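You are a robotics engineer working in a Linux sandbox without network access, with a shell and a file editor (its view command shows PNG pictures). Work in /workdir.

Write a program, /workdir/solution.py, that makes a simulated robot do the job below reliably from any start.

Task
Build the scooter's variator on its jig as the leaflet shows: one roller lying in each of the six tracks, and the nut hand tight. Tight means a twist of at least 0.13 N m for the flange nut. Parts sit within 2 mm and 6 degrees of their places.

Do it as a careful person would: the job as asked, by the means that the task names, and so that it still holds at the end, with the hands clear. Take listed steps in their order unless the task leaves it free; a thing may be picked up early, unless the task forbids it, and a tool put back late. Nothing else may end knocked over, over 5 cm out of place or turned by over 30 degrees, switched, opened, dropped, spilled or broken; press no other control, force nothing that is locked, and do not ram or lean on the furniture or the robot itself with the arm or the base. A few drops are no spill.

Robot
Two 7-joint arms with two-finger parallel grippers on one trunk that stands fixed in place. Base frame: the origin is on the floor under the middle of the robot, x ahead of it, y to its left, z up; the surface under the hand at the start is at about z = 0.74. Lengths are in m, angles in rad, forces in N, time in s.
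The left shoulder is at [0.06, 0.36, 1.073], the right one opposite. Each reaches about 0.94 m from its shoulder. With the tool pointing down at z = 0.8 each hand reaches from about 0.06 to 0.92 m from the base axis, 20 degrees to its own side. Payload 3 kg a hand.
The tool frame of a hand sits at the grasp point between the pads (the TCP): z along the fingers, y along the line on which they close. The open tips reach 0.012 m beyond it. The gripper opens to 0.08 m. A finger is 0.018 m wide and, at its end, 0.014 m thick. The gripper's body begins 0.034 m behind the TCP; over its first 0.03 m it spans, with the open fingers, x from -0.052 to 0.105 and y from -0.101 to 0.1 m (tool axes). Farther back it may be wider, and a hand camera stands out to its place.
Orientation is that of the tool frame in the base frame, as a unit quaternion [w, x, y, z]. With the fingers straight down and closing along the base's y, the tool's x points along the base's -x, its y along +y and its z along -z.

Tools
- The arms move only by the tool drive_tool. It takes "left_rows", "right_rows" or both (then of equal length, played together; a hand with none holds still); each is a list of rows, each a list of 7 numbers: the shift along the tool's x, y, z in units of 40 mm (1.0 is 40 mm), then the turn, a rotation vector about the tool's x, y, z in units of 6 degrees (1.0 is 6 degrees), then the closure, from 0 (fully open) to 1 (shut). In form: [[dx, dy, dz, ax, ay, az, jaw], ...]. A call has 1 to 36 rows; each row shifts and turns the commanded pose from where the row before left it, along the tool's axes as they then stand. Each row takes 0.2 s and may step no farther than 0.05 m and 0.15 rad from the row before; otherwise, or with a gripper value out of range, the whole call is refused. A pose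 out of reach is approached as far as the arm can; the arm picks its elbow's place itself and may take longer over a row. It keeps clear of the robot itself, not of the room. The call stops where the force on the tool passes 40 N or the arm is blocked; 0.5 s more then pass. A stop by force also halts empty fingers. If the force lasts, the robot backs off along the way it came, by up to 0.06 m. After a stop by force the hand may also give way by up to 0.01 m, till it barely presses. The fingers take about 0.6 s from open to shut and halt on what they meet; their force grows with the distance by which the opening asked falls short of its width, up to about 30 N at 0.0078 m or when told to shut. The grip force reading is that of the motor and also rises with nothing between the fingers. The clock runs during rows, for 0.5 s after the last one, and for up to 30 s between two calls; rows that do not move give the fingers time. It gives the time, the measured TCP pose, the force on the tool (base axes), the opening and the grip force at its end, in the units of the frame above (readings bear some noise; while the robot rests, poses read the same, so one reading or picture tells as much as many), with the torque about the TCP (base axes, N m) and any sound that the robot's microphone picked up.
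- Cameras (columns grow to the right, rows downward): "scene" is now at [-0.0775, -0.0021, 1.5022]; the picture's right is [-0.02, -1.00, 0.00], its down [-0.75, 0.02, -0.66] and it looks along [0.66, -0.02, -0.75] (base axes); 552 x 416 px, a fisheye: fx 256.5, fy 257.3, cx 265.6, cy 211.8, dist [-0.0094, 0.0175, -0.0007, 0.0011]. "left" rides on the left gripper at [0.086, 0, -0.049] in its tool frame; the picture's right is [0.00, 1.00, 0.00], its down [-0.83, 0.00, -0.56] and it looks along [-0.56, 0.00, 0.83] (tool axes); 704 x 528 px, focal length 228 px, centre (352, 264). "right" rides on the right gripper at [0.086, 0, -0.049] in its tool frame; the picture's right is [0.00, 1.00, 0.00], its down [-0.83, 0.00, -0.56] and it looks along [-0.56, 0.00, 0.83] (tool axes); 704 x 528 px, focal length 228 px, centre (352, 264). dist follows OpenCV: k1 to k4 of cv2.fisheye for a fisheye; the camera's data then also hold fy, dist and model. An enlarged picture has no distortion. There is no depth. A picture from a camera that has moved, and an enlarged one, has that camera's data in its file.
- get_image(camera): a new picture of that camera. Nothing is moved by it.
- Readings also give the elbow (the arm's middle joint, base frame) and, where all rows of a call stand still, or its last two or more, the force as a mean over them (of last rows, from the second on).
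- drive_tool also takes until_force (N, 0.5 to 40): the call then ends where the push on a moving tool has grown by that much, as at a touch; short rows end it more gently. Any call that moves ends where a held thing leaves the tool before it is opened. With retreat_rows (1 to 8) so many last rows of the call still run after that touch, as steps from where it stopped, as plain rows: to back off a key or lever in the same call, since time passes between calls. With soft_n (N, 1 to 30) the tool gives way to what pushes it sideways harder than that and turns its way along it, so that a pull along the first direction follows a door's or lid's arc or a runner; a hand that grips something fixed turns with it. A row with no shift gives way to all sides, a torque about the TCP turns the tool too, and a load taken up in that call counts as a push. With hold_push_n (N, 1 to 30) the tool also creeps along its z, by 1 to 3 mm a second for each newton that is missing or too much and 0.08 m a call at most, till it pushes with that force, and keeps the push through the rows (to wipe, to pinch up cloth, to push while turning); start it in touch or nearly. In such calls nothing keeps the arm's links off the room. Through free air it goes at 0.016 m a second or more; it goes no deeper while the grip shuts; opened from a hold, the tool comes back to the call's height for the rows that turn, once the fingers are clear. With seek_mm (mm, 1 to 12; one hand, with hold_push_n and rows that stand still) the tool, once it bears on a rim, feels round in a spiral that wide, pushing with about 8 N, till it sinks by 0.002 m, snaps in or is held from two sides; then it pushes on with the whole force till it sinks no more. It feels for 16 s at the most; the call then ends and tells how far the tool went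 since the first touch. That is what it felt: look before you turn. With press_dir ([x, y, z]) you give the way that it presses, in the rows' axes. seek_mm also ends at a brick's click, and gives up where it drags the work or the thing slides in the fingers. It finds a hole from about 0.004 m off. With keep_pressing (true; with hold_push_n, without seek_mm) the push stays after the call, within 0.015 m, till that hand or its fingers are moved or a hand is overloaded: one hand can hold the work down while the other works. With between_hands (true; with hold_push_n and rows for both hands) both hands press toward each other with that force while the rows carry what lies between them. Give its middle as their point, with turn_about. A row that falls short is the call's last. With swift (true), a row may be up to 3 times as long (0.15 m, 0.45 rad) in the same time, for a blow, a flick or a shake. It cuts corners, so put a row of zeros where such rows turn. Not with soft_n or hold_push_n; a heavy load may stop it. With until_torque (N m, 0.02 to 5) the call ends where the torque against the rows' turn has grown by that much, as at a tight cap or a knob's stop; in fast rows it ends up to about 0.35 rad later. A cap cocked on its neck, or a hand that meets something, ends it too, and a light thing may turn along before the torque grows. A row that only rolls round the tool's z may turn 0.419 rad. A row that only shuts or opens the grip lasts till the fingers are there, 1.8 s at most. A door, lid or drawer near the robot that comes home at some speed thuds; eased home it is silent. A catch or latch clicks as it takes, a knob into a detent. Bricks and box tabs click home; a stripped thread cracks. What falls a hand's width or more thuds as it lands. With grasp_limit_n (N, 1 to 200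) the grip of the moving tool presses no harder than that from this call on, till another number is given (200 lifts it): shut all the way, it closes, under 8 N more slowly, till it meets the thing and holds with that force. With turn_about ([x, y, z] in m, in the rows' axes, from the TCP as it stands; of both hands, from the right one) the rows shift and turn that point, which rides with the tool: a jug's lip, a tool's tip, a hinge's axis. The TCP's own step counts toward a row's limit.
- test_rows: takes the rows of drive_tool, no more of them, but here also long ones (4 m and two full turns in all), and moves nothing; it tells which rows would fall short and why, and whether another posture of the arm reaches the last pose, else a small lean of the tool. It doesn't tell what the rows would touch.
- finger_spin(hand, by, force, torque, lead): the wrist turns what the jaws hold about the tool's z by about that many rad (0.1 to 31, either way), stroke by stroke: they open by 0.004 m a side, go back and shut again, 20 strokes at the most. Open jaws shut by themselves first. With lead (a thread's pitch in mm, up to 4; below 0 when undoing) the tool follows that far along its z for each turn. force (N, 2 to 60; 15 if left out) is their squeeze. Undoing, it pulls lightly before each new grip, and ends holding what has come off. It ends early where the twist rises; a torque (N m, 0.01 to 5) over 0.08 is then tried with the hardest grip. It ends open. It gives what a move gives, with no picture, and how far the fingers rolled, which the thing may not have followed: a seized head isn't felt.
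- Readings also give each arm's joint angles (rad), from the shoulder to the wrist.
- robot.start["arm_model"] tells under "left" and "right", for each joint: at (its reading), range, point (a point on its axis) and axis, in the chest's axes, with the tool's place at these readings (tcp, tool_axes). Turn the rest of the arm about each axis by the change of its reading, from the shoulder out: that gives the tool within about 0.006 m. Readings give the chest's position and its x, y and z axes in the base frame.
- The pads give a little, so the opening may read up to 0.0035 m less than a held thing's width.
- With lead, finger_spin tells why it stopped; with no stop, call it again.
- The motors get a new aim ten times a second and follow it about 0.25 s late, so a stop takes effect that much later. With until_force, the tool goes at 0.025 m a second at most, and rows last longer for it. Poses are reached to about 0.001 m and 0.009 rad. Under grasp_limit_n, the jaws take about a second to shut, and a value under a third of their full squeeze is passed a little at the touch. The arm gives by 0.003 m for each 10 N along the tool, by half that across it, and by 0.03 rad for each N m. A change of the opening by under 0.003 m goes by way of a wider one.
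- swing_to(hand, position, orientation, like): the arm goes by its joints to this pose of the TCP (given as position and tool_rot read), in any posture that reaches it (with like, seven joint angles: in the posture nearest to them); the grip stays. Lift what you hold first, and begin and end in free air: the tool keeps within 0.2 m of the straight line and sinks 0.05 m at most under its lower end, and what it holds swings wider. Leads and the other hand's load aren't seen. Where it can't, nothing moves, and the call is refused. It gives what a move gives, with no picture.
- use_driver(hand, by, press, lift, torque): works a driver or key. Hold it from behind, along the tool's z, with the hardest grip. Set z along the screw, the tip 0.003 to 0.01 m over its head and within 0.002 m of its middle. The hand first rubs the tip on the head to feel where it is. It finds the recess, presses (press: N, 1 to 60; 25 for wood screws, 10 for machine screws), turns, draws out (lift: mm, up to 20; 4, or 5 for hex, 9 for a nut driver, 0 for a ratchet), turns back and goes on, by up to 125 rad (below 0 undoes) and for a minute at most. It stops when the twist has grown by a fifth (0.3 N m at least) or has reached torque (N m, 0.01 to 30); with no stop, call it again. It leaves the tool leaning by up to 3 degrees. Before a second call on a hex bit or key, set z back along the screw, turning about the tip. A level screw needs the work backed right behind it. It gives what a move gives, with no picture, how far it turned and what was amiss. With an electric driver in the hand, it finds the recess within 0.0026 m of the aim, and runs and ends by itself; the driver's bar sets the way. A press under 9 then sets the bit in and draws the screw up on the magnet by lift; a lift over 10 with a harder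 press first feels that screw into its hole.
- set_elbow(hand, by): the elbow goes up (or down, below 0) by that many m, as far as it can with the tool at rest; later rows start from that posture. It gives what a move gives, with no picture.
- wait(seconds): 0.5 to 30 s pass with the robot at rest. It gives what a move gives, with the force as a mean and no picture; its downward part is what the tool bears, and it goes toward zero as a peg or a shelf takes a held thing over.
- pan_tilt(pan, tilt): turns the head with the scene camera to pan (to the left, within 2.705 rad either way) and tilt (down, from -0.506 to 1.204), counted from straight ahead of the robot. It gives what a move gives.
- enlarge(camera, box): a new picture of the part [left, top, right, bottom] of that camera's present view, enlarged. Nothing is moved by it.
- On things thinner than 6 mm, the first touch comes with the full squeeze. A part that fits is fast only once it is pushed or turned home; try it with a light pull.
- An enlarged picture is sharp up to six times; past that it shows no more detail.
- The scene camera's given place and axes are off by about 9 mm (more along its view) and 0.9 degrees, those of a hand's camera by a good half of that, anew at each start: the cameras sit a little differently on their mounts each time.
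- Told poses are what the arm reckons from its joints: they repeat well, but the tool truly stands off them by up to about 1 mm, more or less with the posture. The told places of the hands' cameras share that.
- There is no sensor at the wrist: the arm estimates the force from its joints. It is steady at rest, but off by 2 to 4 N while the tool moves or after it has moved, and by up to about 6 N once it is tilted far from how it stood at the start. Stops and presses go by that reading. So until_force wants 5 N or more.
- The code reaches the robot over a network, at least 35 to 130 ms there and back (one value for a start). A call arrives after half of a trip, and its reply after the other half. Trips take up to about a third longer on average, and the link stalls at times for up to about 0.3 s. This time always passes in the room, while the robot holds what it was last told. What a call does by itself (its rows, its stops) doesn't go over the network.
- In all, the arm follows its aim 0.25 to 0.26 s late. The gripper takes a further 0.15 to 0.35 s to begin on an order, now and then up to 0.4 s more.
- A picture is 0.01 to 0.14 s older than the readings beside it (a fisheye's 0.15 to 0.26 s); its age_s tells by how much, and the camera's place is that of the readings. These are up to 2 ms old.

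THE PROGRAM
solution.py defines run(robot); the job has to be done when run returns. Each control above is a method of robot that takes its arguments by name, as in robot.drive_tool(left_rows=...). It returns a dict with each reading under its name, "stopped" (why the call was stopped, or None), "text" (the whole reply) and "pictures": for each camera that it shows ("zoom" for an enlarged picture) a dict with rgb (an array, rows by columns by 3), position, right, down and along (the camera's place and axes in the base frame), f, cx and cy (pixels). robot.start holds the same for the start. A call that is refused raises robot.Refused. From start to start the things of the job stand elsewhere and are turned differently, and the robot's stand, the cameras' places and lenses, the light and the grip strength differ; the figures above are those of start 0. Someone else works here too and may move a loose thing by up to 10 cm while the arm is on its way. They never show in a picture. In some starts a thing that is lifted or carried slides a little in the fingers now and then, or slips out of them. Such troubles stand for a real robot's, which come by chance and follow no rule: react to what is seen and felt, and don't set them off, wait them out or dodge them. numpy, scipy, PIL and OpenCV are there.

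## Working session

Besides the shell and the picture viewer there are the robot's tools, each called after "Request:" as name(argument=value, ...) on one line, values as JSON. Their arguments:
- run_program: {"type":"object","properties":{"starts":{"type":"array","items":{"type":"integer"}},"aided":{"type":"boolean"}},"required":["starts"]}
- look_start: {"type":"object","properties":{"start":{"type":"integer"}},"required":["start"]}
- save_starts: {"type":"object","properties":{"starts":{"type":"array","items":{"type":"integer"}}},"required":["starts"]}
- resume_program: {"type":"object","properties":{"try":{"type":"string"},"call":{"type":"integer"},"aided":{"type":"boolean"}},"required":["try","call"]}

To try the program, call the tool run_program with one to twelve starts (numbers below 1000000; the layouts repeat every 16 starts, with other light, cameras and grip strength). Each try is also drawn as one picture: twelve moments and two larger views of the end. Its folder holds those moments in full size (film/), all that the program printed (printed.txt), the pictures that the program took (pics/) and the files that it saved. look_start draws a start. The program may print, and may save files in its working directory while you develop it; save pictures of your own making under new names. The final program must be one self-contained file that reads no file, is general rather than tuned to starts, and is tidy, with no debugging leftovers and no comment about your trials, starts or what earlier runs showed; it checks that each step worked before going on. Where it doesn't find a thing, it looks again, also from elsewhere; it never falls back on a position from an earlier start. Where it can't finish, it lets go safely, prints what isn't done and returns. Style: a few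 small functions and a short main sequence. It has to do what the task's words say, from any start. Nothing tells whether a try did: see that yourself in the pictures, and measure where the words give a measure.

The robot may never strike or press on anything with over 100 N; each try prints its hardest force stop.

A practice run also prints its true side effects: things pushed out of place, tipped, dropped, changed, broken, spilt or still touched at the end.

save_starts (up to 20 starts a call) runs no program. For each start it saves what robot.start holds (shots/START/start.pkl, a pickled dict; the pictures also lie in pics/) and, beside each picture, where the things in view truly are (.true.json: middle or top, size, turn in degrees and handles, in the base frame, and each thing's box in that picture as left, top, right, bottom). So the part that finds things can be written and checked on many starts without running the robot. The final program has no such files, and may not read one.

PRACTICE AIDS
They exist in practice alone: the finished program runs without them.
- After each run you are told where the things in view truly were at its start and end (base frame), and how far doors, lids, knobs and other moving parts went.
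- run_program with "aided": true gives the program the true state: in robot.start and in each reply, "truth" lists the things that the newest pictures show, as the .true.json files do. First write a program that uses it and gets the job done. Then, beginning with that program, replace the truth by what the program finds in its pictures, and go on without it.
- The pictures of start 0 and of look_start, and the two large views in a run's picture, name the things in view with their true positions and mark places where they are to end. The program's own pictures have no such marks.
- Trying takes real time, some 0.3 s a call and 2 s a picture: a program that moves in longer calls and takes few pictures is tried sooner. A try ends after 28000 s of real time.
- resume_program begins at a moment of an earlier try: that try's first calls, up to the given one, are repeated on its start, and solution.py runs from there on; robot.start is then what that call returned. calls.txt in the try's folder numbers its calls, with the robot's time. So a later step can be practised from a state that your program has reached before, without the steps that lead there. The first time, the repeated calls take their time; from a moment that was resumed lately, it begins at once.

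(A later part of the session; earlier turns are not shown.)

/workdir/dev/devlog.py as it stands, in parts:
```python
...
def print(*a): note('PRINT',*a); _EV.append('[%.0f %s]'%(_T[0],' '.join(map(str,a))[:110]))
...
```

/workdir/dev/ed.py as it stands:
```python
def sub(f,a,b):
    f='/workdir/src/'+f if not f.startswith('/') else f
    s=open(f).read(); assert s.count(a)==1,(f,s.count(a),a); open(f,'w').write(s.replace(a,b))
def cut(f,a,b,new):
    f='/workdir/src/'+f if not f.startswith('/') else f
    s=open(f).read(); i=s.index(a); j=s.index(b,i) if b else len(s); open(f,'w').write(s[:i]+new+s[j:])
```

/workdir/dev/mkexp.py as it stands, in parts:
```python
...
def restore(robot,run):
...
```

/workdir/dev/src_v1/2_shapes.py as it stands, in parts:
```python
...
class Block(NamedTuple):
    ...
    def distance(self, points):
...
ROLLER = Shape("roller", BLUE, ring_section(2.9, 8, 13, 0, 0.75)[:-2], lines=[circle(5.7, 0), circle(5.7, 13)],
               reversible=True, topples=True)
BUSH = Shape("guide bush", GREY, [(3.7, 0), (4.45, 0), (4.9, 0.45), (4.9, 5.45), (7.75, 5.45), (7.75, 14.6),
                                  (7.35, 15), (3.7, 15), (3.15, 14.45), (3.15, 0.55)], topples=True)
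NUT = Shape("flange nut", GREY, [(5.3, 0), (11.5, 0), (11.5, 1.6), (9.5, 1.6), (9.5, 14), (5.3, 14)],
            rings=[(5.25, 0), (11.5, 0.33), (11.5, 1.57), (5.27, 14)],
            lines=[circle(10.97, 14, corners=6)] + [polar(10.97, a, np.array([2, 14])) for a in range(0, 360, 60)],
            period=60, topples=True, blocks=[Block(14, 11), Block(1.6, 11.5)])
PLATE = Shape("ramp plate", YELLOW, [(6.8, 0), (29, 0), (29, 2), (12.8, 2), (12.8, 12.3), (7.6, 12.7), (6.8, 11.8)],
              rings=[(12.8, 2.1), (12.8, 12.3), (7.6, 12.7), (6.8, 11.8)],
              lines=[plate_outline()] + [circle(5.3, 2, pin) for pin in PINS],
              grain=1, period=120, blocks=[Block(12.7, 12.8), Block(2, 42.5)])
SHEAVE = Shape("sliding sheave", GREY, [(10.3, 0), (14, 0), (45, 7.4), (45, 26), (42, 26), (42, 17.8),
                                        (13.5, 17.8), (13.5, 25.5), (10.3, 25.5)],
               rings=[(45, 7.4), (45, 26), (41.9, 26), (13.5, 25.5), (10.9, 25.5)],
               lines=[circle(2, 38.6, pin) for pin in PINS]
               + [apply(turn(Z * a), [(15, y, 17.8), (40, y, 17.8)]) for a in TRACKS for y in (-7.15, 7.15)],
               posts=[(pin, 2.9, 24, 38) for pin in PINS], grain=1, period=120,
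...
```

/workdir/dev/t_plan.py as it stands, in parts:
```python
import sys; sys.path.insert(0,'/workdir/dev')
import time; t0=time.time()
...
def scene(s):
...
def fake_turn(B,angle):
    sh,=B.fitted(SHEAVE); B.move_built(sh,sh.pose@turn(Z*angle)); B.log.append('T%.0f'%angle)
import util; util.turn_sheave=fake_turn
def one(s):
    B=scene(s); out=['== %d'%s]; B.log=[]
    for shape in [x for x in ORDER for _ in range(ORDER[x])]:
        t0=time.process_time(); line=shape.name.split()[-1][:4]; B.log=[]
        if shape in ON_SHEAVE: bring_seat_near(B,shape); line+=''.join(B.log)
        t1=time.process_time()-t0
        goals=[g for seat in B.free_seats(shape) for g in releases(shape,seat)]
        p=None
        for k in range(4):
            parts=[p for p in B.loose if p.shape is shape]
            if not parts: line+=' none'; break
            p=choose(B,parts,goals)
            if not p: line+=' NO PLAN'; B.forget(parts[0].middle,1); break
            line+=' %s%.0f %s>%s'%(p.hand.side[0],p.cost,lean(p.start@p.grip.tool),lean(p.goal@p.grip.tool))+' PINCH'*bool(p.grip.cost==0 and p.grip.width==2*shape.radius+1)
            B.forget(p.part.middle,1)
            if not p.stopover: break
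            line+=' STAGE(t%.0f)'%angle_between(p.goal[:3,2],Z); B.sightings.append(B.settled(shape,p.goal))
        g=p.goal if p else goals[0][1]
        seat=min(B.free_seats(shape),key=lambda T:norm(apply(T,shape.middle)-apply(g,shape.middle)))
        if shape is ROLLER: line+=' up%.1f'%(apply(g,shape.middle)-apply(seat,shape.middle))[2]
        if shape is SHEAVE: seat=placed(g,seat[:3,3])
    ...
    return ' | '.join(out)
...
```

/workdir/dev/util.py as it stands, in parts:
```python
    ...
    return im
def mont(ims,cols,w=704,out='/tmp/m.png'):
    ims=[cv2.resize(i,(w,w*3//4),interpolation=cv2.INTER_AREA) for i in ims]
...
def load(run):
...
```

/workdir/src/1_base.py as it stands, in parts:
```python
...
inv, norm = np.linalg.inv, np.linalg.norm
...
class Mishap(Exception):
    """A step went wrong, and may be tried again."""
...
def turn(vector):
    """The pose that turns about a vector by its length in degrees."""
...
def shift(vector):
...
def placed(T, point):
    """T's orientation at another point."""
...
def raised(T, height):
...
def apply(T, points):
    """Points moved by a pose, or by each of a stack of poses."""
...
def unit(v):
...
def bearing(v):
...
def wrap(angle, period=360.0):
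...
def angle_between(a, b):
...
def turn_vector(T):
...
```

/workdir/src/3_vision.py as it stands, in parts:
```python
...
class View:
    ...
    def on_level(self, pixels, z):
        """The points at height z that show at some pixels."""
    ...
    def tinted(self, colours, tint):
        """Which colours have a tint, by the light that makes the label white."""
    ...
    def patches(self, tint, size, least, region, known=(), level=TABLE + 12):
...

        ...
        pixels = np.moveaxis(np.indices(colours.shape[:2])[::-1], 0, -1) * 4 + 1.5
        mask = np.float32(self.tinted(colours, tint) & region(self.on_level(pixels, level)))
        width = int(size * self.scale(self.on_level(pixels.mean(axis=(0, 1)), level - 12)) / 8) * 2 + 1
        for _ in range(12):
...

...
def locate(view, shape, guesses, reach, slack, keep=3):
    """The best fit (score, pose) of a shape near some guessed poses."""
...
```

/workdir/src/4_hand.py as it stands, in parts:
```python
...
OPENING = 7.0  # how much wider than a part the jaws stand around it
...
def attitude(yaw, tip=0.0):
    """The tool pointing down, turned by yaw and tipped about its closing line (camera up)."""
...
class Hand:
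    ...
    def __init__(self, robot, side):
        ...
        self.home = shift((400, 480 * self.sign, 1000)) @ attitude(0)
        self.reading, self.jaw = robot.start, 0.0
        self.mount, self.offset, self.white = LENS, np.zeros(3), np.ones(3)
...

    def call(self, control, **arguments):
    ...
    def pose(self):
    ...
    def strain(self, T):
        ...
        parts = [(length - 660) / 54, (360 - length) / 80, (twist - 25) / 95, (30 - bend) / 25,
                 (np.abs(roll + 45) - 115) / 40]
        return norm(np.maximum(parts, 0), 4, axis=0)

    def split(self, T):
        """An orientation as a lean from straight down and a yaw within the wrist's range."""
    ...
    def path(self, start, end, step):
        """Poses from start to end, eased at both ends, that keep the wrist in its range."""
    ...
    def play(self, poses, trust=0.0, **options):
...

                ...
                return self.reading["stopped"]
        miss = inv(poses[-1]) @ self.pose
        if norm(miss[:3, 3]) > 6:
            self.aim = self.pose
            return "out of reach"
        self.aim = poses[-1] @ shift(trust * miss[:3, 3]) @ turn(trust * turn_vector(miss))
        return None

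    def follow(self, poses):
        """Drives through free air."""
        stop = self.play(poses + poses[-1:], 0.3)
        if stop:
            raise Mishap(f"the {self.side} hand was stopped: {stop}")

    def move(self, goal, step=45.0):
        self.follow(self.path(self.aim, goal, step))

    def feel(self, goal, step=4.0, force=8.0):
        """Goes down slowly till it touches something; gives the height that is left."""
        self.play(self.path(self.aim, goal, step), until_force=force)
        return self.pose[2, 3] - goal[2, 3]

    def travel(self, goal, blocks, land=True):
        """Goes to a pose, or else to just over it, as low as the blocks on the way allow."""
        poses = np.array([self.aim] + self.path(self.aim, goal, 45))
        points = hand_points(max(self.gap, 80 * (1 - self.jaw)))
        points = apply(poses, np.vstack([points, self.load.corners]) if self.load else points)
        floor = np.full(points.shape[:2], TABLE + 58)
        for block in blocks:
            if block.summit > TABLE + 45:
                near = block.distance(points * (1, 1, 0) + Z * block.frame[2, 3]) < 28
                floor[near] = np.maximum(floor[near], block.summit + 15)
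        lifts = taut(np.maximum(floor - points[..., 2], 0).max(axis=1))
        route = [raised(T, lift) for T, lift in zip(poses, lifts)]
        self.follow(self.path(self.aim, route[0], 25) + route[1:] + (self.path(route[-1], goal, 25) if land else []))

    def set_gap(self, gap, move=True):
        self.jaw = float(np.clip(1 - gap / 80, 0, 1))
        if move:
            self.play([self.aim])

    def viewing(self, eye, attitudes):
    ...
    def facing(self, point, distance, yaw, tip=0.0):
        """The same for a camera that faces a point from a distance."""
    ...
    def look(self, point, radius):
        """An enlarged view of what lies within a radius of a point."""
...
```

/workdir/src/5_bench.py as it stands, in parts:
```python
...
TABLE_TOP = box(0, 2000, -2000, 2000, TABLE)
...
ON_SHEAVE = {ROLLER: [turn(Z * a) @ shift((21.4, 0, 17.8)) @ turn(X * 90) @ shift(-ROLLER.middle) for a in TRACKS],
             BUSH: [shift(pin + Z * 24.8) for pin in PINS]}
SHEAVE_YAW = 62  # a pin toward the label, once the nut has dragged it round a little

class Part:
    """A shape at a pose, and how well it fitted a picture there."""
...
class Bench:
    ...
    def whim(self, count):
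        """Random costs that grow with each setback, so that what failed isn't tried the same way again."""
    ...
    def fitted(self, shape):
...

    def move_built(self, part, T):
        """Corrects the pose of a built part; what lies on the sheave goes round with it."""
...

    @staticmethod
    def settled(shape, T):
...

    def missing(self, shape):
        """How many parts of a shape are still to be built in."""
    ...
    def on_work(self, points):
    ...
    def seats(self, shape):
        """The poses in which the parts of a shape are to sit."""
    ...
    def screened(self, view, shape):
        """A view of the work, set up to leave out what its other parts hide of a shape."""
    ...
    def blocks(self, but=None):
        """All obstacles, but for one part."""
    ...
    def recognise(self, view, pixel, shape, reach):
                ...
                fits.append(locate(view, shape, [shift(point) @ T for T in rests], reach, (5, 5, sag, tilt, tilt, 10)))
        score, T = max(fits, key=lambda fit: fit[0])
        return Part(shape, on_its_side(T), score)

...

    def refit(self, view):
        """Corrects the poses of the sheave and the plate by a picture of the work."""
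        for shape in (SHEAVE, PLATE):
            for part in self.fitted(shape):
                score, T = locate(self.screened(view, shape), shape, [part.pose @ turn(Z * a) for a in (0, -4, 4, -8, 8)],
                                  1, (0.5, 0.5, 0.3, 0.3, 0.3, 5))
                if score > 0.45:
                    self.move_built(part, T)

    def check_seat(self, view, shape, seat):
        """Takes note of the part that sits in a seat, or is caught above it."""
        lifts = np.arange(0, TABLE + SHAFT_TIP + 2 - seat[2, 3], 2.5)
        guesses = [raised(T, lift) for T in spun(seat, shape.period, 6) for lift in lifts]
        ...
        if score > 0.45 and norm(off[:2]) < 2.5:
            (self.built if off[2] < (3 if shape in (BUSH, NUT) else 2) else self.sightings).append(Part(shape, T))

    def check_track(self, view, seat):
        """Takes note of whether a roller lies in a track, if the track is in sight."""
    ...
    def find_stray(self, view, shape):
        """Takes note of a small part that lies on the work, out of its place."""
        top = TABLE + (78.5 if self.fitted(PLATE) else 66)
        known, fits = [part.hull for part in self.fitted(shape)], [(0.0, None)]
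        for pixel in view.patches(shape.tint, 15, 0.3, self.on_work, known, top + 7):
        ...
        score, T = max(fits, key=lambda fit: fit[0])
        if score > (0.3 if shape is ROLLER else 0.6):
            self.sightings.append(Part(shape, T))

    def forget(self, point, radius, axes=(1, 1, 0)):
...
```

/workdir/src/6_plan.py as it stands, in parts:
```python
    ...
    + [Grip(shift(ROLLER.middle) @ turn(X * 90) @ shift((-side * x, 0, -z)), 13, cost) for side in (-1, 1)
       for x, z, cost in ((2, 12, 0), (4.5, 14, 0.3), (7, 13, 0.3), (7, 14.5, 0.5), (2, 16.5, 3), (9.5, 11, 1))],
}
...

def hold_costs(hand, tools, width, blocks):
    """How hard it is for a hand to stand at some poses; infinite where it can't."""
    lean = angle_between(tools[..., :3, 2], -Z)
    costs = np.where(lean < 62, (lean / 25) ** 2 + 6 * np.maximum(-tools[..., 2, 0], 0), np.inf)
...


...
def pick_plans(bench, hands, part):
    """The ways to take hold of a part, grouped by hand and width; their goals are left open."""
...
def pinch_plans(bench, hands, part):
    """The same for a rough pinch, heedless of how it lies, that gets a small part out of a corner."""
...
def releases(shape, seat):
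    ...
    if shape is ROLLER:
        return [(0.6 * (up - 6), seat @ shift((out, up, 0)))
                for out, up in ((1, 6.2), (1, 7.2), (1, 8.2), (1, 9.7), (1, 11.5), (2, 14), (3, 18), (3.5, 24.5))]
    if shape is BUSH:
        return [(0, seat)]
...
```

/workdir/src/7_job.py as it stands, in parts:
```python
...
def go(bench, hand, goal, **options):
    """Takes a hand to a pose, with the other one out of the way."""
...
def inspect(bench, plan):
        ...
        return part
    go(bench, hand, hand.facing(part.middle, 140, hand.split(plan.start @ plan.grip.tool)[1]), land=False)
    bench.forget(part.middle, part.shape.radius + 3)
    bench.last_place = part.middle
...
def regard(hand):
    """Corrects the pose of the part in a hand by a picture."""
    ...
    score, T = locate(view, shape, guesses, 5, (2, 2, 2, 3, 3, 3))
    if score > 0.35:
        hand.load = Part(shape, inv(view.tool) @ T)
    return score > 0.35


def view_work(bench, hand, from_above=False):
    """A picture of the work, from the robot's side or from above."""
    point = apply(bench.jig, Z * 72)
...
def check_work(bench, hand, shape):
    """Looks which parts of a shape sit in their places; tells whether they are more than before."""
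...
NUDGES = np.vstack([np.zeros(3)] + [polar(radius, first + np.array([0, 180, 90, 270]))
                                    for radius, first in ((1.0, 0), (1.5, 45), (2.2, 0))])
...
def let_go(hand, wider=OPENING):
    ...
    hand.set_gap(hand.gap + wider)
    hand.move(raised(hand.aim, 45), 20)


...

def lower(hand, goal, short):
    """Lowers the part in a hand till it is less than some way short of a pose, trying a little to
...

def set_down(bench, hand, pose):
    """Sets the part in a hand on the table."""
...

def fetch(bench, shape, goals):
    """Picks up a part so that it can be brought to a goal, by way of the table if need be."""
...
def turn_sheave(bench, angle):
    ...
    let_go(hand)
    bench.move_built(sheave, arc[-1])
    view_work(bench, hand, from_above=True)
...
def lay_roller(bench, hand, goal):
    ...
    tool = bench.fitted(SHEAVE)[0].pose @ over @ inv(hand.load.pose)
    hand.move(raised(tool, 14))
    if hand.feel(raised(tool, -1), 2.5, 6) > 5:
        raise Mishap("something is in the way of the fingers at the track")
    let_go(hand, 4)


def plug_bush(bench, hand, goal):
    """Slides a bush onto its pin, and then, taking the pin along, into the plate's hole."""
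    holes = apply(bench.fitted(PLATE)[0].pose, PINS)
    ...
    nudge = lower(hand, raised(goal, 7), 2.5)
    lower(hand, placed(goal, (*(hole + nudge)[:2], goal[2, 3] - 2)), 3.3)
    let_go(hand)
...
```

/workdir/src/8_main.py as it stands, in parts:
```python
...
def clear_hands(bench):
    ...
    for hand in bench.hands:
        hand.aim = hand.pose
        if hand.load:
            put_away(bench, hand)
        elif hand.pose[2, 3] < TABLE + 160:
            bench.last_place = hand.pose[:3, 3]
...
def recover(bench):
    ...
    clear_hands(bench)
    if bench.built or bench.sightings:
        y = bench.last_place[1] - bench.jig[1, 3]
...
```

```bash
cd /workdir; cp -r src dev/src_v2; cat > /tmp/e.py <<'EOF'
import sys; sys.path.insert(0,'/workdir/dev')
from ed import *
# hand
cut('4_hand.py','        miss = inv(poses[-1]) @ self.pose\n','    def travel(','''        miss = inv(poses[-1]) @ self.pose
        self.aim = poses[-1] @ shift(trust * miss[:3, 3]) @ turn(trust * turn_vector(miss))
        return None

    def misses(self, goal):
        return norm((self.pose - goal)[:3, 3]) > 4 or norm(turn_vector(inv(goal) @ self.pose)) > 4

    def follow(self, poses):
        """Drives through free air."""
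        goal = poses[-1]
        stop = self.play(poses + [goal], 0.3)
        if not stop and self.misses(goal):
            self.aim = self.pose
            stop = self.play(self.path(self.aim, goal, 25) + [goal], 0.3)
        self.tangled = self.misses(goal)
        if stop or self.tangled:
            self.aim = self.pose
            raise Mishap(f"the {self.side} hand was stopped: {stop or 'out of reach'}")

    def move(self, goal, step=45.0):
        self.follow(self.path(self.aim, goal, step))

    def feel(self, goal, step=4.0, force=8.0):
        """Goes down slowly till it touches something; gives the height that is left."""
        start, way = self.aim, unit((goal - self.aim)[:3, 3])
        if self.play(self.path(start, goal, step), until_force=force):
            self.aim = placed(goal, start[:3, 3] + way * (way @ (self.pose - start)[:3, 3]))
        return self.pose[2, 3] - goal[2, 3]

    def seek(self):
        """Presses down, and feels round till what it holds sinks in."""
        down = (-self.aim[2, :3]).tolist()
        self.play([self.aim] * 2, hold_push_n=10, seek_mm=2.5, press_dir=down)
        self.aim = self.pose

    def settle(self, goal, way):
        """Takes out the arm's small miss of a pose in one direction."""
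        for _ in range(5):
            miss = way @ (self.pose - goal)[:3, 3]
            if abs(miss) < 0.3:
                return
            self.play([shift(-0.8 * miss * way) @ self.aim])

    def untangle(self):
        """Lifts the hand, and swings the arm by its joints into the posture that it had at the start."""
        self.play(self.path(self.aim, raised(self.aim, 150), 45))
        position, orientation, like = (list(self.robot.start[f"{self.side}_{name}"])
                                       for name in ("position", "tool_rot", "joint angles"))
        self.reading = self.call(self.robot.swing_to, hand=self.side, position=position, orientation=orientation,
                                 like=like)
        self.aim, self.tangled = self.pose, False

''')
sub('4_hand.py','self.reading, self.jaw = robot.start, 0.0','self.reading, self.jaw, self.tangled = robot.start, 0.0, False')
sub('4_hand.py','(np.abs(roll + 45) - 115) / 40]','(np.abs(roll + 45) - 110) / 40]')
# vision
sub('3_vision.py','''        mask = np.float32(self.tinted(colours, tint) & region(self.on_level(pixels, level)))
''','''        inside = region(self.on_level(pixels, level)) & region(self.on_level(pixels, level - 10))
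        mask = np.float32(self.tinted(colours, tint) & inside)
''')
# bench
cut('5_bench.py','    def move_built(','    @staticmethod','''    def move_built(self, part, T, riders=()):
        """Corrects the pose of a built part, and moves the parts of some other shapes with it."""
        change = T @ inv(part.pose)
        self.built = [Part(other.shape, change @ other.pose) if other is part or other.shape in riders else other
                      for other in self.built]

''')
cut('5_bench.py','    def refit(','    def check_seat','''    def refit(self, view):
        """Corrects the poses of the plate and the sheave, which turn freely, by a picture of the work."""
        shapes = [shape for shape in (PLATE, SHEAVE) if self.fitted(shape)][:1 + bool(self.missing(BUSH))]
        for shape, play, riders in zip(shapes, (28, 4), (ROTOR, ON_SHEAVE)):
            part, lead = self.fitted(shape)[0], self.fitted(shapes[0])[0]
            yaw = wrap(bearing(lead.pose[:3, 0]) - bearing(part.pose[:3, 0]), 120)
            guesses = [part.pose @ turn(Z * (yaw + a)) for a in range(-play, play + 1, 4)]
            score, T = locate(self.screened(view, shape), shape, guesses, 1, (0.5, 0.5, 0.3, 0.3, 0.3, 3))
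            if score > 0.45:
                self.move_built(part, T, riders)

''')
sub('5_bench.py','SHEAVE_YAW = 62','ROTOR = (SHEAVE, ROLLER, PLATE, BUSH)  # what turns as one on the shaft\nSHEAVE_YAW = 62')
sub('5_bench.py','''        if score > (0.3 if shape is ROLLER else 0.6):
            self.sightings''','''        if score > (0.3 if shape is ROLLER else 0.6):
            self.sightings''')
sub('5_bench.py','''        score, T = max(fits, key=lambda fit: fit[0])
        if score > (0.3 if''','''        if shape in ON_SHEAVE:
            fits = [fit for fit in fits if norm((apply(fit[1], shape.middle) - self.jig[:3, 3])[:2]) > 12]
        score, T = max(fits, key=lambda fit: fit[0], default=(0.0, None))
        if score > (0.3 if''')
sub('5_bench.py','''for part in self.fitted(shape)], [(0.0, None)]''','''for part in self.fitted(shape)], []''')
sub('5_bench.py','off[2] < (3 if shape in (BUSH, NUT) else 2)','off[2] < {BUSH: 3.7, NUT: 3}.get(shape, 2)')
# job
sub('7_job.py','bench.move_built(sheave, arc[-1])','bench.move_built(sheave, arc[-1], ROTOR)')
sub('7_job.py','''    go(bench, hand, hand.facing(part.middle, 140, hand.split(plan.start @ plan.grip.tool)[1]), land=False)
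''','''    go(bench, hand, plan.start @ plan.grip.tool @ shift(-Z * 60), land=False)
''')
sub('7_job.py','''    if score > 0.35:
        hand.load = Part(shape, inv(view.tool) @ T)
    return score > 0.35
''','''    if score > 0.35:
        seen = Part(shape, inv(view.tool) @ T)
        ray = seen.middle - hand.mount[:3, 3]
        doubt = (seen.middle - hand.load.middle)[0] * (shape is ROLLER)  # the fingers hide its distance
        hand.load = Part(shape, shift(-doubt * ray / ray[0]) @ seen.pose)
    return score > 0.35
''')
sub('7_job.py','''    hand.move(raised(hand.aim, 45), 20)
''','''    hand.play(hand.path(hand.aim, raised(hand.aim, 45), 20))
    hand.aim = hand.pose if hand.misses(hand.aim) else hand.aim
''')
cut('7_job.py','def lower(','def set_down','''def lower(hand, goal, short, seek=False):
    """Lowers the part in a hand till it is less than some way short of a pose, trying a little to
    each side where it is caught. Gives the shift by which it went down."""
    for nudge in apply(turn(Z * (bearing(hand.aim[:3, 1]) - 90)), NUDGES[:5] if seek else NUDGES):
        tool = shift(nudge) @ goal @ inv(hand.load.pose)
        hand.move(raised(tool, max(hand.aim[2, 3] - tool[2, 3], 0)))
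        if hand.feel(tool) > short and seek:
            hand.seek()
        if hand.pose[2, 3] - tool[2, 3] < short:
            return nudge
        hand.move(raised(hand.aim, hand.pose[2, 3] + 4 - hand.aim[2, 3]), 8)
        regard(hand)
    raise Mishap(f"the {hand.load.shape.name} does not go down")


''')
sub('7_job.py','goal[2, 3] - 2)), 3.3)','goal[2, 3] - 2)), 2.8, seek=True)')
cut('7_job.py','    hand.move(raised(tool, 14))\n','def plug_bush','''    hand.move(raised(tool, 14))
    if hand.feel(tool, 2.5) > 3:
        raise Mishap("something is in the way of the fingers at the track")
    hand.settle(tool, goal[:3, 2])
    let_go(hand, 4)


''')
sub('8_main.py','''        hand.aim = hand.pose
        if hand.load:''','''        hand.aim = hand.pose
        if hand.tangled:
            hand.untangle()
        if hand.load:''')
sub('8_main.py','    if bench.built or bench.sightings:','    if bench.jig is not None and (bench.built or bench.sightings):')
# plan
cut('6_plan.py','       for x, z, cost in ((2, 12, 0)','}\nPINCHES','''       for x, z, cost in ((2, 12, 0), (4.5, 14, 0.3), (7, 14.5, 0.5), (8.5, 14, 0.6), (9, 13, 0.5), (9.5, 11, 0.7),
                          (2, 16.5, 3))],
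''')
cut('6_plan.py','        return [(0.6 * (up - 6)','    if shape is BUSH','''        return [(0.35 * (up - 8), seat @ shift((out, up, 0)))
                for out, up in ((1.8, 8.5), (1.8, 9.3), (1.8, 10.3), (1.8, 12), (2, 14), (3, 18), (3.5, 24.5))]
''')
EOF
python3 /tmp/e.py; sed -i 's/B.move_built(sh,sh.pose@turn(Z\*angle))/B.move_built(sh,sh.pose@turn(Z*angle),ROTOR)/; s/line+=. up%.1f.%(apply(g,shape.middle)-apply(seat,shape.middle))\[2\]/line+=" up%.1f"%(apply(g,shape.middle)-apply(seat,shape.middle))[2]+(" g%.1f,%.1f"%tuple(apply(inv(p.grip.tool),shape.middle)[[0,2]]) if p else "")/' dev/t_plan.py; export OMP_NUM_THREADS=1; time python3 dev/t_plan.py
```

```text
import 0.8295993804931641 {'dark shim': 110, 'bright washer': 110, 'steel sleeve': 170, 'sliding sheave': 52, 'ramp plate': 328, 'guide bush': 661, 'flange nut': 478, 'pin': 55, 'roller': 184}
== 0 | roll r3 15/15>0/0 up8.5 g8.5,14.0 1/4s | roll r3 15/15>0/-0 up8.5 g-8.5,14.0 | roll r3 18/15>0/-0 up8.5 g-8.5,14.0 | roll l3 0/-0>0/-0 up8.5 g-8.5,14.0 | roll r6 30/30>0/-0 up8.5 g-8.5,14.0 | roll r7 15/-15>0/-0 up8.5 g-8.5,14.0 | strokes right 510..320 tip -0
== 1 | roll r3 0/-0>0/0 up8.5 g8.5,14.0 | roll r6 15/-15>0/-0 up8.5 g-8.5,14.0 | roll r10 15/-15>0/0 up9.3 g9.0,13.0 | roll r20 30/-30>42/42 STAGE(t72) r5 0/-0>15/15 up12.0 g7.0,14.5 1/9s | roll NO PLAN up8.5 | roll l21 30/-30>42/42 STAGE(t72) l4 0/-0>0/0 up8.5 g8.5,14.0 | strokes right 500..310 tip -0
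== 2 | roll r2 2/-0>0/0 up8.5 g8.5,14.0 1/6s | roll r3 1/-0>0/0 up8.5 g8.5,14.0 1/5s | roll r3 1/-0>0/0 up8.5 g8.5,14.0 | roll r3 15/15>0/-0 up8.5 g-8.5,14.0 | roll r7 30/30>0/-0 up8.5 g-8.5,14.0 | roll r8 1/1>0/0 STAGE(t90) r4 0/-0>0/-0 up8.5 g-8.5,14.0 1/5s | nut l12 10/-10>10/-10 | strokes right 500..310 tip -0
== 3 | roll r6 0/-0>15/-15 up9.3 g9.5,11.0 | roll r7 1/-0>15/15 up9.3 g-9.5,11.0 | roll r8 1/-0>30/30 up12.0 g4.5,14.0 | rollT-30 r7 0/-0>30/30 up12.0 g4.5,14.0 | roll r8 15/15>15/-15 up9.3 g9.5,11.0 | rollT-60 r9 9/-0>30/30 up18.0 g-4.5,14.0 | bush l8 10/-10>10/-10 | strokes right 420..350 tip -20
== 4 | roll l6 4/-0>15/-15 up9.3 g9.5,11.0 | roll l6 5/-0>15/15 up9.3 g-9.5,11.0 | roll l8 0/-0>15/-15 up12.0 g-7.0,14.5 | roll r10 0/-0>30/-30 up12.0 g-4.5,14.0 | rollT45 r9 1/-1>0/-0 STAGE(t90) l5 0/-0>15/-15 up9.3 g9.5,11.0 1/5s | rollT-60T-60 r9 2/-2>0/-0 STAGE(t90) l5 0/-0>15/15 up9.3 g-9.5,11.0 1/4s | bush r28 11/-11>3/3 STAGE(t108) l17 30/-30>60/60 1/9s | bushT-60T-60 r41 45/45>27/-27 STAGE(t108) l27 15/15>15/15 STAGE(t90) r18 30/-30>60/60 2/11s | strokes left 370..300 tip -20
== 5 | roll r2 1/-0>0/0 up8.5 g8.5,14.0 1/4s | roll l2 0/-0>0/0 up8.5 g8.5,14.0 | roll r2 15/15>0/-0 up8.5 g-8.5,14.0 | roll r3 1/-0>0/-0 up8.5 g-8.5,14.0 | roll r6 15/-15>0/-0 up8.5 g-8.5,14.0 | roll NO PLAN up8.5 | nut l18 2/-2>0/-0 STAGE(t90) r13 45/45>45/-45 | strokes right 510..320 tip -0
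== 6 | shim l9 38/38>38/38 | slee l8 38/38>38/38 | shea l12 7/0>10/10 STAGE(t0) r5 10/10>10/10 | roll r4 0/-0>0/0 up8.5 g8.5,14.0 | roll r4 1/-0>0/0 up8.5 g8.5,14.0 | roll r5 1/-0>0/0 up8.5 g8.5,14.0 | roll r5 6/-0>15/15 up12.0 g7.0,14.5 | roll r6 0/-0>15/-15 up12.0 g-7.0,14.5 | rollT45 r5 0/-0>15/15 up9.3 g-9.5,11.0 | plat r12 38/38>38/38 | strokes right 490..300 tip -0
== 7 | roll r2 1/-0>0/0 up8.5 g8.5,14.0 1/5s | roll r2 15/15>0/-0 up8.5 g-8.5,14.0 | roll r3 15/15>0/0 up8.5 g8.5,14.0 | roll r3 15/15>0/-0 up8.5 g-8.5,14.0 | roll r6 15/15>0/-0 up8.5 g-8.5,14.0 | roll l10 45/45>0/-0 up8.5 g-8.5,14.0 | strokes left 400..210 tip -0
== 8 | roll r2 15/15>0/-0 up8.5 g-8.5,14.0 1/6s | roll r2 2/-0>0/0 up8.5 g8.5,14.0 1/5s | roll r3 17/15>0/-0 up8.5 g-8.5,14.0 | roll r3 15/15>0/0 up8.5 g8.5,14.0 | roll r4 2/-0>0/0 up8.5 g8.5,14.0 | roll r11 30/30>30/30 STAGE(t90) r2 0/-0>0/-0 up8.5 g-8.5,14.0 1/4s | strokes right 500..310 tip -0
== 9 | shim l8 38/38>38/38 | slee l8 38/38>38/38 | shea l15 38/38>38/38 | roll r9 1/-0>30/30 up18.0 g-9.0,13.0 | rollT30 r10 0/-0>30/30 up18.0 g-9.0,13.0 | rollT60 r10 1/-0>30/30 up18.0 g-9.0,13.0 | rollT60 r11 0/-0>30/30 up18.0 g-9.0,13.0 | rollT60 r12 15/15>30/30 up24.5 g7.0,14.5 | rollT60 r25 30/30>30/30 PINCH STAGE(t90) l9 0/-0>30/30 up18.0 g-9.0,13.0 | plat l14 1/0>0/-0 STAGE(t0) r9 30/30>30/30 | bushT60 l7 30/30>30/30 | bushT60T60 r8 30/30>30/30 | wash l9 38/38>38/38 | strokes right 420..350 tip -38
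== 10 | shea l10 0/-0>0/-0 STAGE(t0) r5 10/10>10/10 | roll r4 1/-0>0/0 up8.5 g8.5,14.0 | roll r4 0/-0>15/15 up9.3 g-9.5,11.0 | roll r5 2/-0>0/0 up8.5 g8.5,14.0 | roll r7 0/-0>15/15 up12.0 g7.0,14.5 | roll l38 33/-30>40/40 PINCH STAGE(t72) r6 0/-0>15/-15 up12.0 g-7.0,14.5 | rollT45 NO PLAN up8.5 | plat r9 21/-21>20/-20 | bush r10 38/38>38/38 | strokes right 490..300 tip -0
== 11 | roll l2 6/-0>0/0 up8.5 g8.5,14.0 1/7s | roll r2 15/15>0/-0 up8.5 g-8.5,14.0 1/5s | roll r2 15/15>0/0 up8.5 g8.5,14.0 | roll r3 17/15>0/-0 up8.5 g-8.5,14.0 | roll r6 15/15>0/-0 up8.5 g-8.5,14.0 | roll r18 30/-30>42/42 STAGE(t72) r2 15/15>0/0 up8.5 g8.5,14.0 | strokes right 500..310 tip -0
== 12 | slee l5 0/-0>0/-0 STAGE(t0) r1 10/10>10/10 | shea l10 0/-0>0/-0 STAGE(t0) r5 0/-0>0/-0 | roll r3 1/-0>0/0 up8.5 g8.5,14.0 0/4s | roll r3 1/-0>0/0 up8.5 g8.5,14.0 | roll r4 0/-0>0/0 up8.5 g8.5,14.0 | roll r4 3/-0>0/-0 up8.5 g-8.5,14.0 | roll r4 1/-0>15/15 up12.0 g7.0,14.5 | roll r6 15/15>15/-15 up12.0 g-7.0,14.5 | strokes right 490..300 tip -0
== 13 | shim l19 0/0>0/-0 STAGE(t0) r11 20/20>20/20 | slee r14 46/46>45/-45 | shea l14 0/0>0/-0 STAGE(t0) r7 30/30>30/30 | roll r7 1/-0>15/-15 up9.3 g9.5,11.0 | roll r8 0/-0>30/30 up18.0 g-9.0,13.0 | roll r9 4/-0>30/30 up12.0 g4.5,14.0 | rollT-30 r7 0/-0>30/30 up12.0 g4.5,14.0 | rollT-30 r11 30/30>15/-15 up24.5 g-7.0,14.5 | rollT-30 r11 3/-0>30/30 up8.5 g2.0,16.5 | plat l14 20/20>20/20 STAGE(t0) r7 30/30>30/30 | bushT45 r4 20/20>20/20 | bushT60T60 r4 20/20>20/20 | nut l8 0/-0>0/-0 STAGE(t0) r4 20/20>20/20 | strokes right 410..340 tip -20
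== 14 | roll r2 15/15>0/-0 up8.5 g-8.5,14.0 1/5s | roll r2 15/15>0/0 up8.5 g8.5,14.0 | roll r3 16/15>0/-0 up8.5 g-8.5,14.0 | roll r3 15/15>0/-0 up8.5 g-8.5,14.0 | roll r18 30/30>10/2 PINCH STAGE(t90) r2 0/-0>0/0 up8.5 g8.5,14.0 1/9s | roll r27 20/-20>52/52 STAGE(t72) r2 0/-0>0/0 up8.5 g8.5,14.0 | strokes right 500..310 tip -0
== 15 | roll r3 1/-0>0/0 up8.5 g8.5,14.0 | roll r3 1/-0>0/0 up8.5 g8.5,14.0 | roll r4 2/-0>0/0 up8.5 g8.5,14.0 | roll r5 15/15>15/15 up12.0 g7.0,14.5 | roll r10 30/30>30/30 up12.0 g4.5,14.0 | roll none up8.5 | strokes right 500..310 tip -0
real	3m0.504s
user	5m37.301s
sys	0m17.574s
```

```bash
cd /workdir; export OMP_NUM_THREADS=1; cat > /tmp/t.py <<'EOF'
import sys; sys.path.insert(0,'/workdir/dev')
from t_plan import *
import matplotlib; matplotlib.use('Agg')
EOF
python3 /tmp/t.py 2>&1 | tail -1; cat > dev/t_map.py <<'EOF'
import sys; sys.path.insert(0,'/workdir/dev')
from t_plan import *
ims=[]
for s in map(int,sys.argv[1:]):
    B=scene(s); k=1.2
    xs,ys=np.meshgrid(np.arange(-260,120,1/k),np.arange(60,-520,-1/k),indexing='ij')
    P=apply(B.jig,np.stack([xs,ys,xs*0],-1).reshape(-1,3)); H=np.zeros(len(P))
    for b in B.blocks():
        if b is TABLE_TOP: continue
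        c=apply(b.frame,Z*b.top/2)
        for dz in (-6,0,6):
            ins=b.distance(P*(1,1,0)+Z*(c[2]+dz))<=0; H[ins]=np.maximum(H[ins],b.summit-740)
    im=cv2.applyColorMap(np.uint8(np.clip(H*6,0,255)).reshape(xs.shape)[::-1],cv2.COLORMAP_VIRIDIS).copy()
    for p in B.loose:
        q=apply(inv(B.jig),p.middle); u,v=int((60-q[1])*k),int((120-q[0])*k)
        n=sum(len(g) for g in pick_plans(B,B.hands,p)); m=sum(len(g) for g in pinch_plans(B,B.hands,p))
        cv2.putText(im,'%s %d/%d'%(p.shape.name.split()[-1][:4],n,m),(u-30,v+25),0,.42,(255,255,255),1)
        a=p.pose[:3,2]*14*k; cv2.line(im,(int(u+a[1]),int(v+a[0])),(int(u-a[1]),int(v-a[0])),(0,0,255),1)
        if n==0: print(s,p.shape.name,q,p.pose[:3,2],m)
    cv2.putText(im,str(s),(5,25),0,.9,(255,255,255),2); ims.append(im)
while len(ims)%2: ims.append(ims[0]*0)
cv2.imwrite('/tmp/m.png',np.vstack([np.hstack(ims[i:i+2]) for i in range(0,len(ims),2)]))
EOF
python3 dev/t_map.py 1 5 10 14 4 15
```

```text
ModuleNotFoundError: No module named 'matplotlib'
import 0.5994265079498291 {'dark shim': 110, 'bright washer': 110, 'steel sleeve': 170, 'sliding sheave': 52, 'ramp plate': 328, 'guide bush': 661, 'flange nut': 478, 'pin': 55, 'roller': 184}
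1 roller [-187.09 -263.81    6.45] [-0. -0.  1.] 16
5 roller [  42.74 -207.3     7.91] [-0.27  0.96  0.  ] 0
10 roller [  44.83 -200.85    7.89] [0.34 0.94 0.01] 0
14 roller [  11.75 -330.98   19.96] [-0.6   0.8  -0.01] 8
```

View /tmp/m.png

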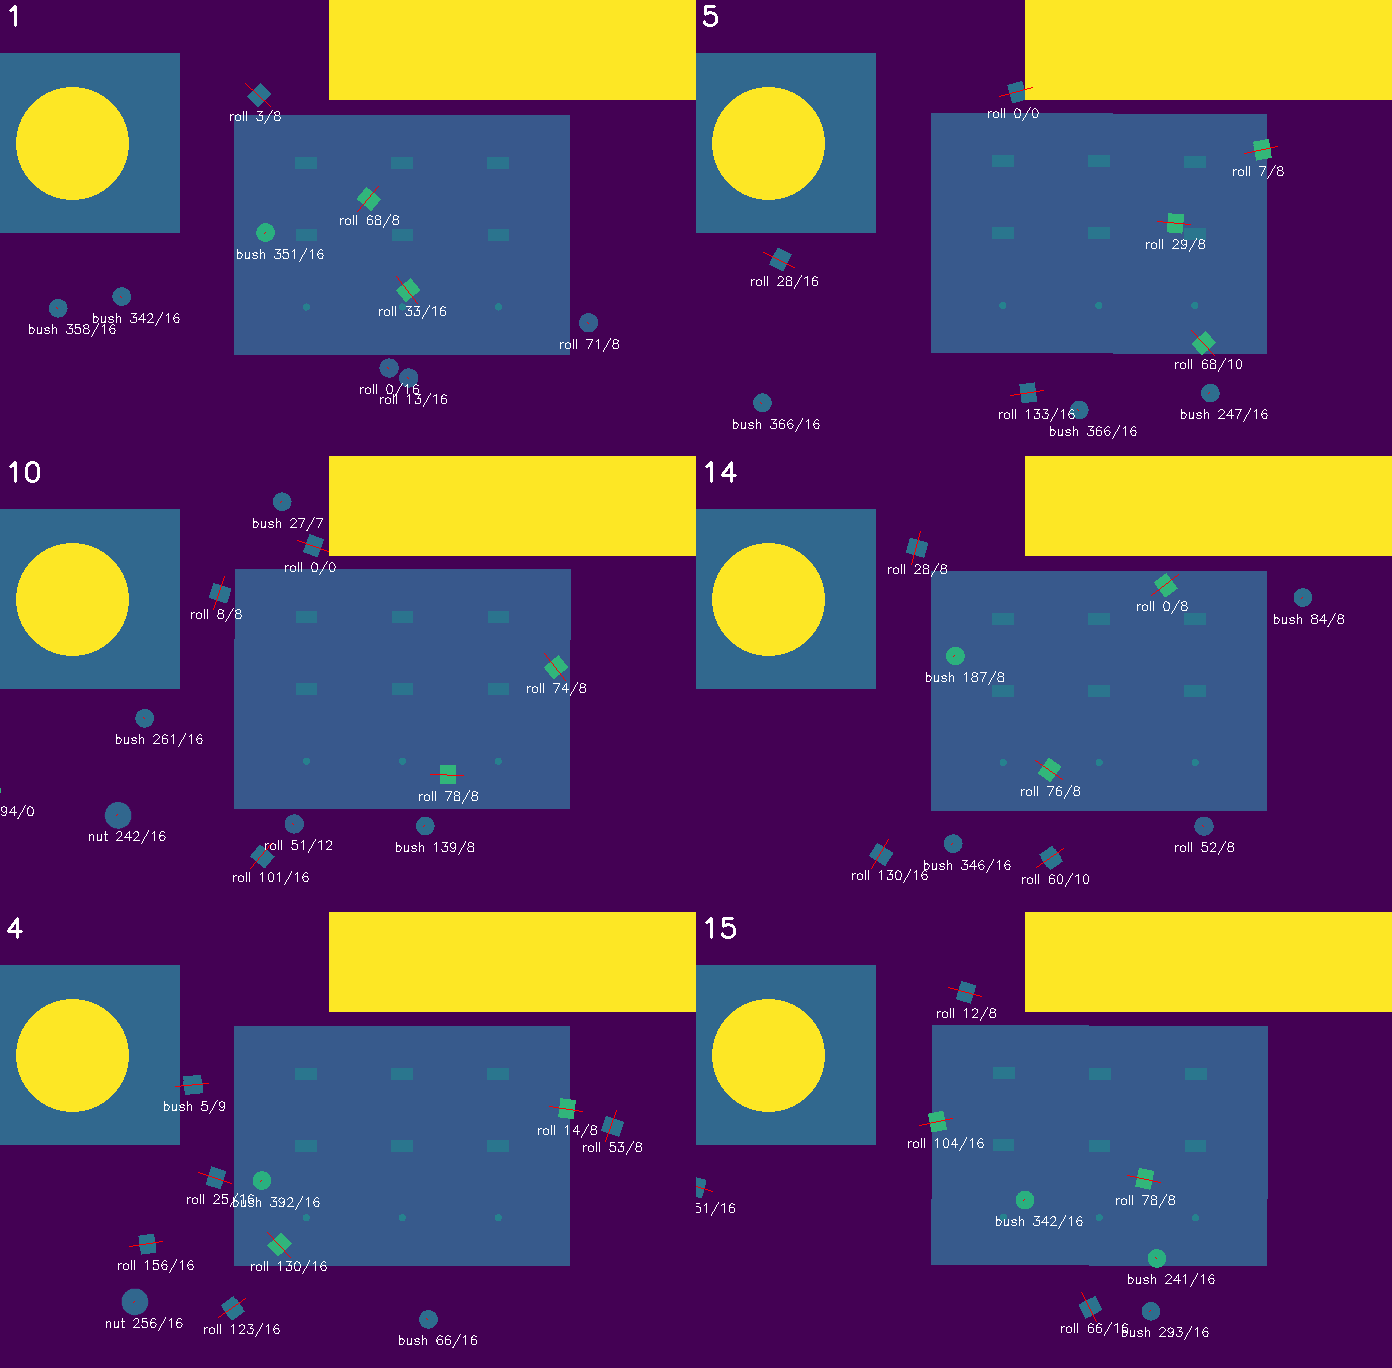

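```bash
cd /workdir; cat > /tmp/e.py <<'EOF'
import sys; sys.path.insert(0,'/workdir/dev')
from ed import *
sub('6_plan.py','''

def hold_costs(''','''TOUCHES = np.array([shift(Z * 4.5) @ attitude(yaw, tip) @ shift((-x, y, -7.5)) for yaw in range(0, 360, 15)
                    for tip in (0, 15, -15, 30, -30, 45, 55) for x in (-4.5, 4.5) for y in (-7, 7) if x * tip >= 0])


def hold_costs(''')
sub('7_job.py','''def fetch(''','''def drag(bench, part, ways):
    """Presses the shut fingertips on top of a part, and draws it along one of some ways (cost, shift)."""
    points = apply(part.pose, part.shape.points)
    tools = shift(points[points[:, 2] > points[:, 2].max() - 0.5].mean(axis=0)) @ TOUCHES
    options, blocks = [], bench.blocks(part)
    for hand in bench.hands:
        first = hold_costs(hand, tools, -OPENING / 2, blocks) + bench.whim(len(tools))
        best = np.argsort(first)[:40]
        for cost, way in ways:
            costs = cost + first[best] + hold_costs(hand, shift(way) @ tools[best], -OPENING / 2, blocks)
            options.append((costs.min(), hand, tools[best][costs.argmin()], way))
    cost, hand, tool, way = min(options, key=lambda option: option[0], default=(np.inf, None, None, None))
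    bench.forget(part.middle, 1)
    bench.last_place = part.middle + way if cost < np.inf else part.middle
    if cost == np.inf:
        raise Mishap(f"there is no way to take hold of the {part.shape.name}")
    hand.set_gap(0, move=False)
    go(bench, hand, raised(tool, 25))
    hand.feel(raised(tool, -1), 3, 6)
    hand.press(hand.path(hand.aim, shift(way) @ hand.aim, 2), 4)
    hand.move(raised(hand.aim, 40), 15)
    return hand


def fetch(''')
cut('4_hand.py','    def seek(self)','    def settle','''    def press(self, poses, force, **options):
        """Drives through some poses while it presses down."""
        self.play(poses, hold_push_n=force, press_dir=(-self.aim[2, :3]).tolist(), **options)
        self.aim = self.pose

''')
sub('7_job.py','hand.seek()','hand.press([hand.aim] * 2, 10, seek_mm=2.5)')
EOF
python3 /tmp/e.py; cat > dev/x3.py <<'EOF'
def roller_test(robot, run, S, variants):
    B=restore(robot,run); B.built=[Part(SHEAVE,shift(S[:3])@turn(Z*S[3]))]; h=B.hands[0]
    view=h.look(apply(B.jig,Z*72),52)
    for seat in B.seats(ROLLER): B.check_track(view,seat)
    B.find_stray(view,ROLLER)
    for v in variants+[None]:
        strays=[p for p in B.loose if B.on_work(p.middle)]; S=B.fitted(SHEAVE)[0].pose
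        _EV.append('\nmissing %d yaw %.0f strays %s'%(B.missing(ROLLER),bearing(S[:3,0]),['r%.1f a%.0f z%.1f tilt %.0f'%(norm((p.middle-S[:3,3])[:2]),bearing(apply(inv(S),p.middle)),(p.middle-S[:3,3])[2],90-angle_between(p.pose[:3,2]*np.sign(p.pose[2,2]),Z)) for p in strays]))
        if not strays or v is None: break
        p=strays[0]; out=unit((p.middle-S[:3,3])*(1,1,0)); high=unit(p.pose[:3,2]*p.pose[2,2]*(1,1,0))
        _EV.append(str(v))
        try: h=drag(B,p,[(0,out*v[0]+high*v[1])])
        except Mishap as e: _EV.append(str(e))
        if check_work(B,h,ROLLER): _EV.append('SEATED'); break

def body(robot):
    t=robot.start['time']
    if t<250: roller_test(robot,'018_start47',(765.43,-10.77,789.4,60.9),[(11,0),(-6,5),(8,6)])
    elif t<320: roller_test(robot,'018_start39',(665.78,39.19,789.4,62.0),[(10,7),(-6,5),(8,6)])
    elif t<500: roller_test(robot,'018_start40',(715.33,-109.66,789.2,59.4),[(10,7),(-6,5),(8,6)])
EOF
python3 dev/mkexp.py dev/x3.py 018_start39 018_start47 018_start40
```

```text
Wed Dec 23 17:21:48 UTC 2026
```

Request:
resume_program(try="018_start47", call=117)

```text
start 47: the program ran to its end; ended at 280 s after 19 calls; force stops 0; side effects: none; picture: runs/024_start47/film.png
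truly, at the start (base frame, m): dark shim middle [0.63, 0.365, 0.763], turned -90.0 degrees; steel sleeve middle [0.557, 0.416, 0.754], turned 13.0 degrees; sliding sheave middle [0.73, 0.335, 0.772], turned -90.0 degrees; ramp plate middle [0.726, 0.2, 0.771], turned -90.0 degrees; bright washer middle [0.63, 0.235, 0.763], turned -90.0 degrees; roller weight middle [0.554, -0.278, 0.748], turned 117.0 degrees; roller weight middle [0.709, -0.15, 0.76], turned -168.0 degrees; roller weight middle [0.817, -0.174, 0.748], turned 162.0 degrees; roller weight middle [0.655, 0.051, 0.748], turned 167.0 degrees; roller weight middle [0.737, -0.396, 0.76], turned 67.0 degrees; roller weight middle [0.661, -0.323, 0.76], turned 167.0 degrees; guide bush middle [0.595, -0.333, 0.759], turned 144.0 degrees; guide bush middle [0.551, -0.328, 0.747], turned -20.0 degrees; guide bush middle [0.644, -0.223, 0.759], turned 7.0 degrees; flange nut middle [0.618, 0.105, 0.747], turned -76.0 degrees; sheave board middle [0.69, 0.265, 0.753], turned -90.0 degrees
truly, at the end (base frame, m): steel sleeve middle [0.765, -0.01, 0.803], turned 170.0 degrees; sliding sheave middle [0.766, -0.01, 0.808], turned 138.0 degrees; ramp plate middle [0.726, 0.2, 0.771], turned -90.0 degrees; bright washer middle [0.63, 0.235, 0.763], turned -90.0 degrees; roller weight middle [0.554, -0.278, 0.748], turned 117.0 degrees; roller weight middle [0.741, -0.019, 0.811], turned -175.0 degrees; roller weight middle [0.817, -0.174, 0.748], turned 162.0 degrees; roller weight middle [0.655, 0.051, 0.748], turned 167.0 degrees; roller weight middle [0.737, -0.396, 0.76], turned 67.0 degrees; roller weight middle [0.661, -0.323, 0.76], turned 167.0 degrees; guide bush middle [0.595, -0.333, 0.759],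 turned 144.0 degrees; guide bush middle [0.551, -0.328, 0.747], turned -20.0 degrees; guide bush middle [0.644, -0.223, 0.759], turned 7.0 degrees; flange nut middle [0.618, 0.105, 0.747], turned -76.0 degrees; variator jig middle [0.765, -0.01, 0.792], turned -90.0 degrees; roller board middle [0.69, -0.285, 0.749], turned -90.0 degrees
sim 280 real 71 cpu 2 
missing 6 yaw 61 strays ['r21.7 a154 z23.4 tilt 40'] (11, 0) 
missing 6 yaw 61 strays ['r27.1 a151 z22.5 tilt 52'] (-6, 5) 
missing 6 yaw 55 strays ['r24.8 a152 z22.5 tilt 48'] (8, 6) 
missing 6 yaw 48 strays ['r25.9 a152 z22.6 tilt 46']
```

Request:
resume_program(try="018_start39", call=162)

```text
start 39: the program ran to its end; ended at 344 s after 20 calls; force stops 0; side effects: none; picture: runs/025_start39/film.png
truly, at the start (base frame, m): dark shim middle [0.53, 0.415, 0.763], turned -90.0 degrees; steel sleeve middle [0.508, 0.024, 0.754], turned 41.0 degrees; sliding sheave middle [0.63, 0.385, 0.772], turned -90.0 degrees; ramp plate middle [0.626, 0.25, 0.771], turned -90.0 degrees; bright washer middle [0.53, 0.285, 0.763], turned -90.0 degrees; roller weight middle [0.457, 0.07, 0.748], turned -174.0 degrees; roller weight middle [0.475, -0.25, 0.748], turned -59.0 degrees; roller weight middle [0.467, -0.331, 0.748], turned 45.0 degrees; roller weight middle [0.573, -0.326, 0.76], turned -2.0 degrees; roller weight middle [0.67, -0.22, 0.76], turned 1.0 degrees; roller weight middle [0.547, -0.397, 0.748], turned -51.0 degrees; guide bush middle [0.456, -0.179, 0.747], turned 26.0 degrees; guide bush middle [0.62, -0.099, 0.759], turned -14.0 degrees; guide bush middle [0.539, -0.372, 0.759], turned -80.0 degrees; flange nut middle [0.457, 0.305, 0.747], turned -20.0 degrees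; roller board middle [0.59, -0.235, 0.749], turned -90.0 degrees
truly, at the end (base frame, m): steel sleeve middle [0.665, 0.04, 0.803], turned 8.0 degrees; sliding sheave middle [0.665, 0.039, 0.808], turned -112.0 degrees; ramp plate middle [0.626, 0.25, 0.771], turned -90.0 degrees; bright washer middle [0.53, 0.285, 0.763], turned -90.0 degrees; roller weight middle [0.644, 0.036, 0.807], turned -172.0 degrees; roller weight middle [0.475, -0.25, 0.748], turned -59.0 degrees; roller weight middle [0.674, 0.063, 0.811], turned 72.0 degrees; roller weight middle [0.686, 0.042, 0.807], turned 8.0 degrees; roller weight middle [0.67, -0.22, 0.76], turned 1.0 degrees; roller weight middle [0.657, 0.019, 0.807], turned 67.0 degrees; guide bush middle [0.456, -0.179, 0.747], turned 26.0 degrees; guide bush middle [0.62, -0.099, 0.759], turned -14.0 degrees; guide bush middle [0.539, -0.372, 0.759], turned -80.0 degrees; flange nut middle [0.457, 0.305, 0.747], turned -20.0 degrees; variator jig middle [0.665, 0.04, 0.792], turned -90.0 degrees; roller board middle [0.59, -0.235, 0.749], turned -90.0 degrees
sim 344 real 70 cpu 3 
missing 3 yaw 62 strays ['r22.7 a32 z22.8 tilt 52'] (10, 7) 
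missing 3 yaw 57 strays ['r24.2 a32 z21.9 tilt 49'] (-6, 5) 
missing 3 yaw 44 strays ['r21.5 a32 z22.6 tilt 48'] (8, 6) 
missing 3 yaw 38 strays ['r25.0 a32 z22.0 tilt 48']
```

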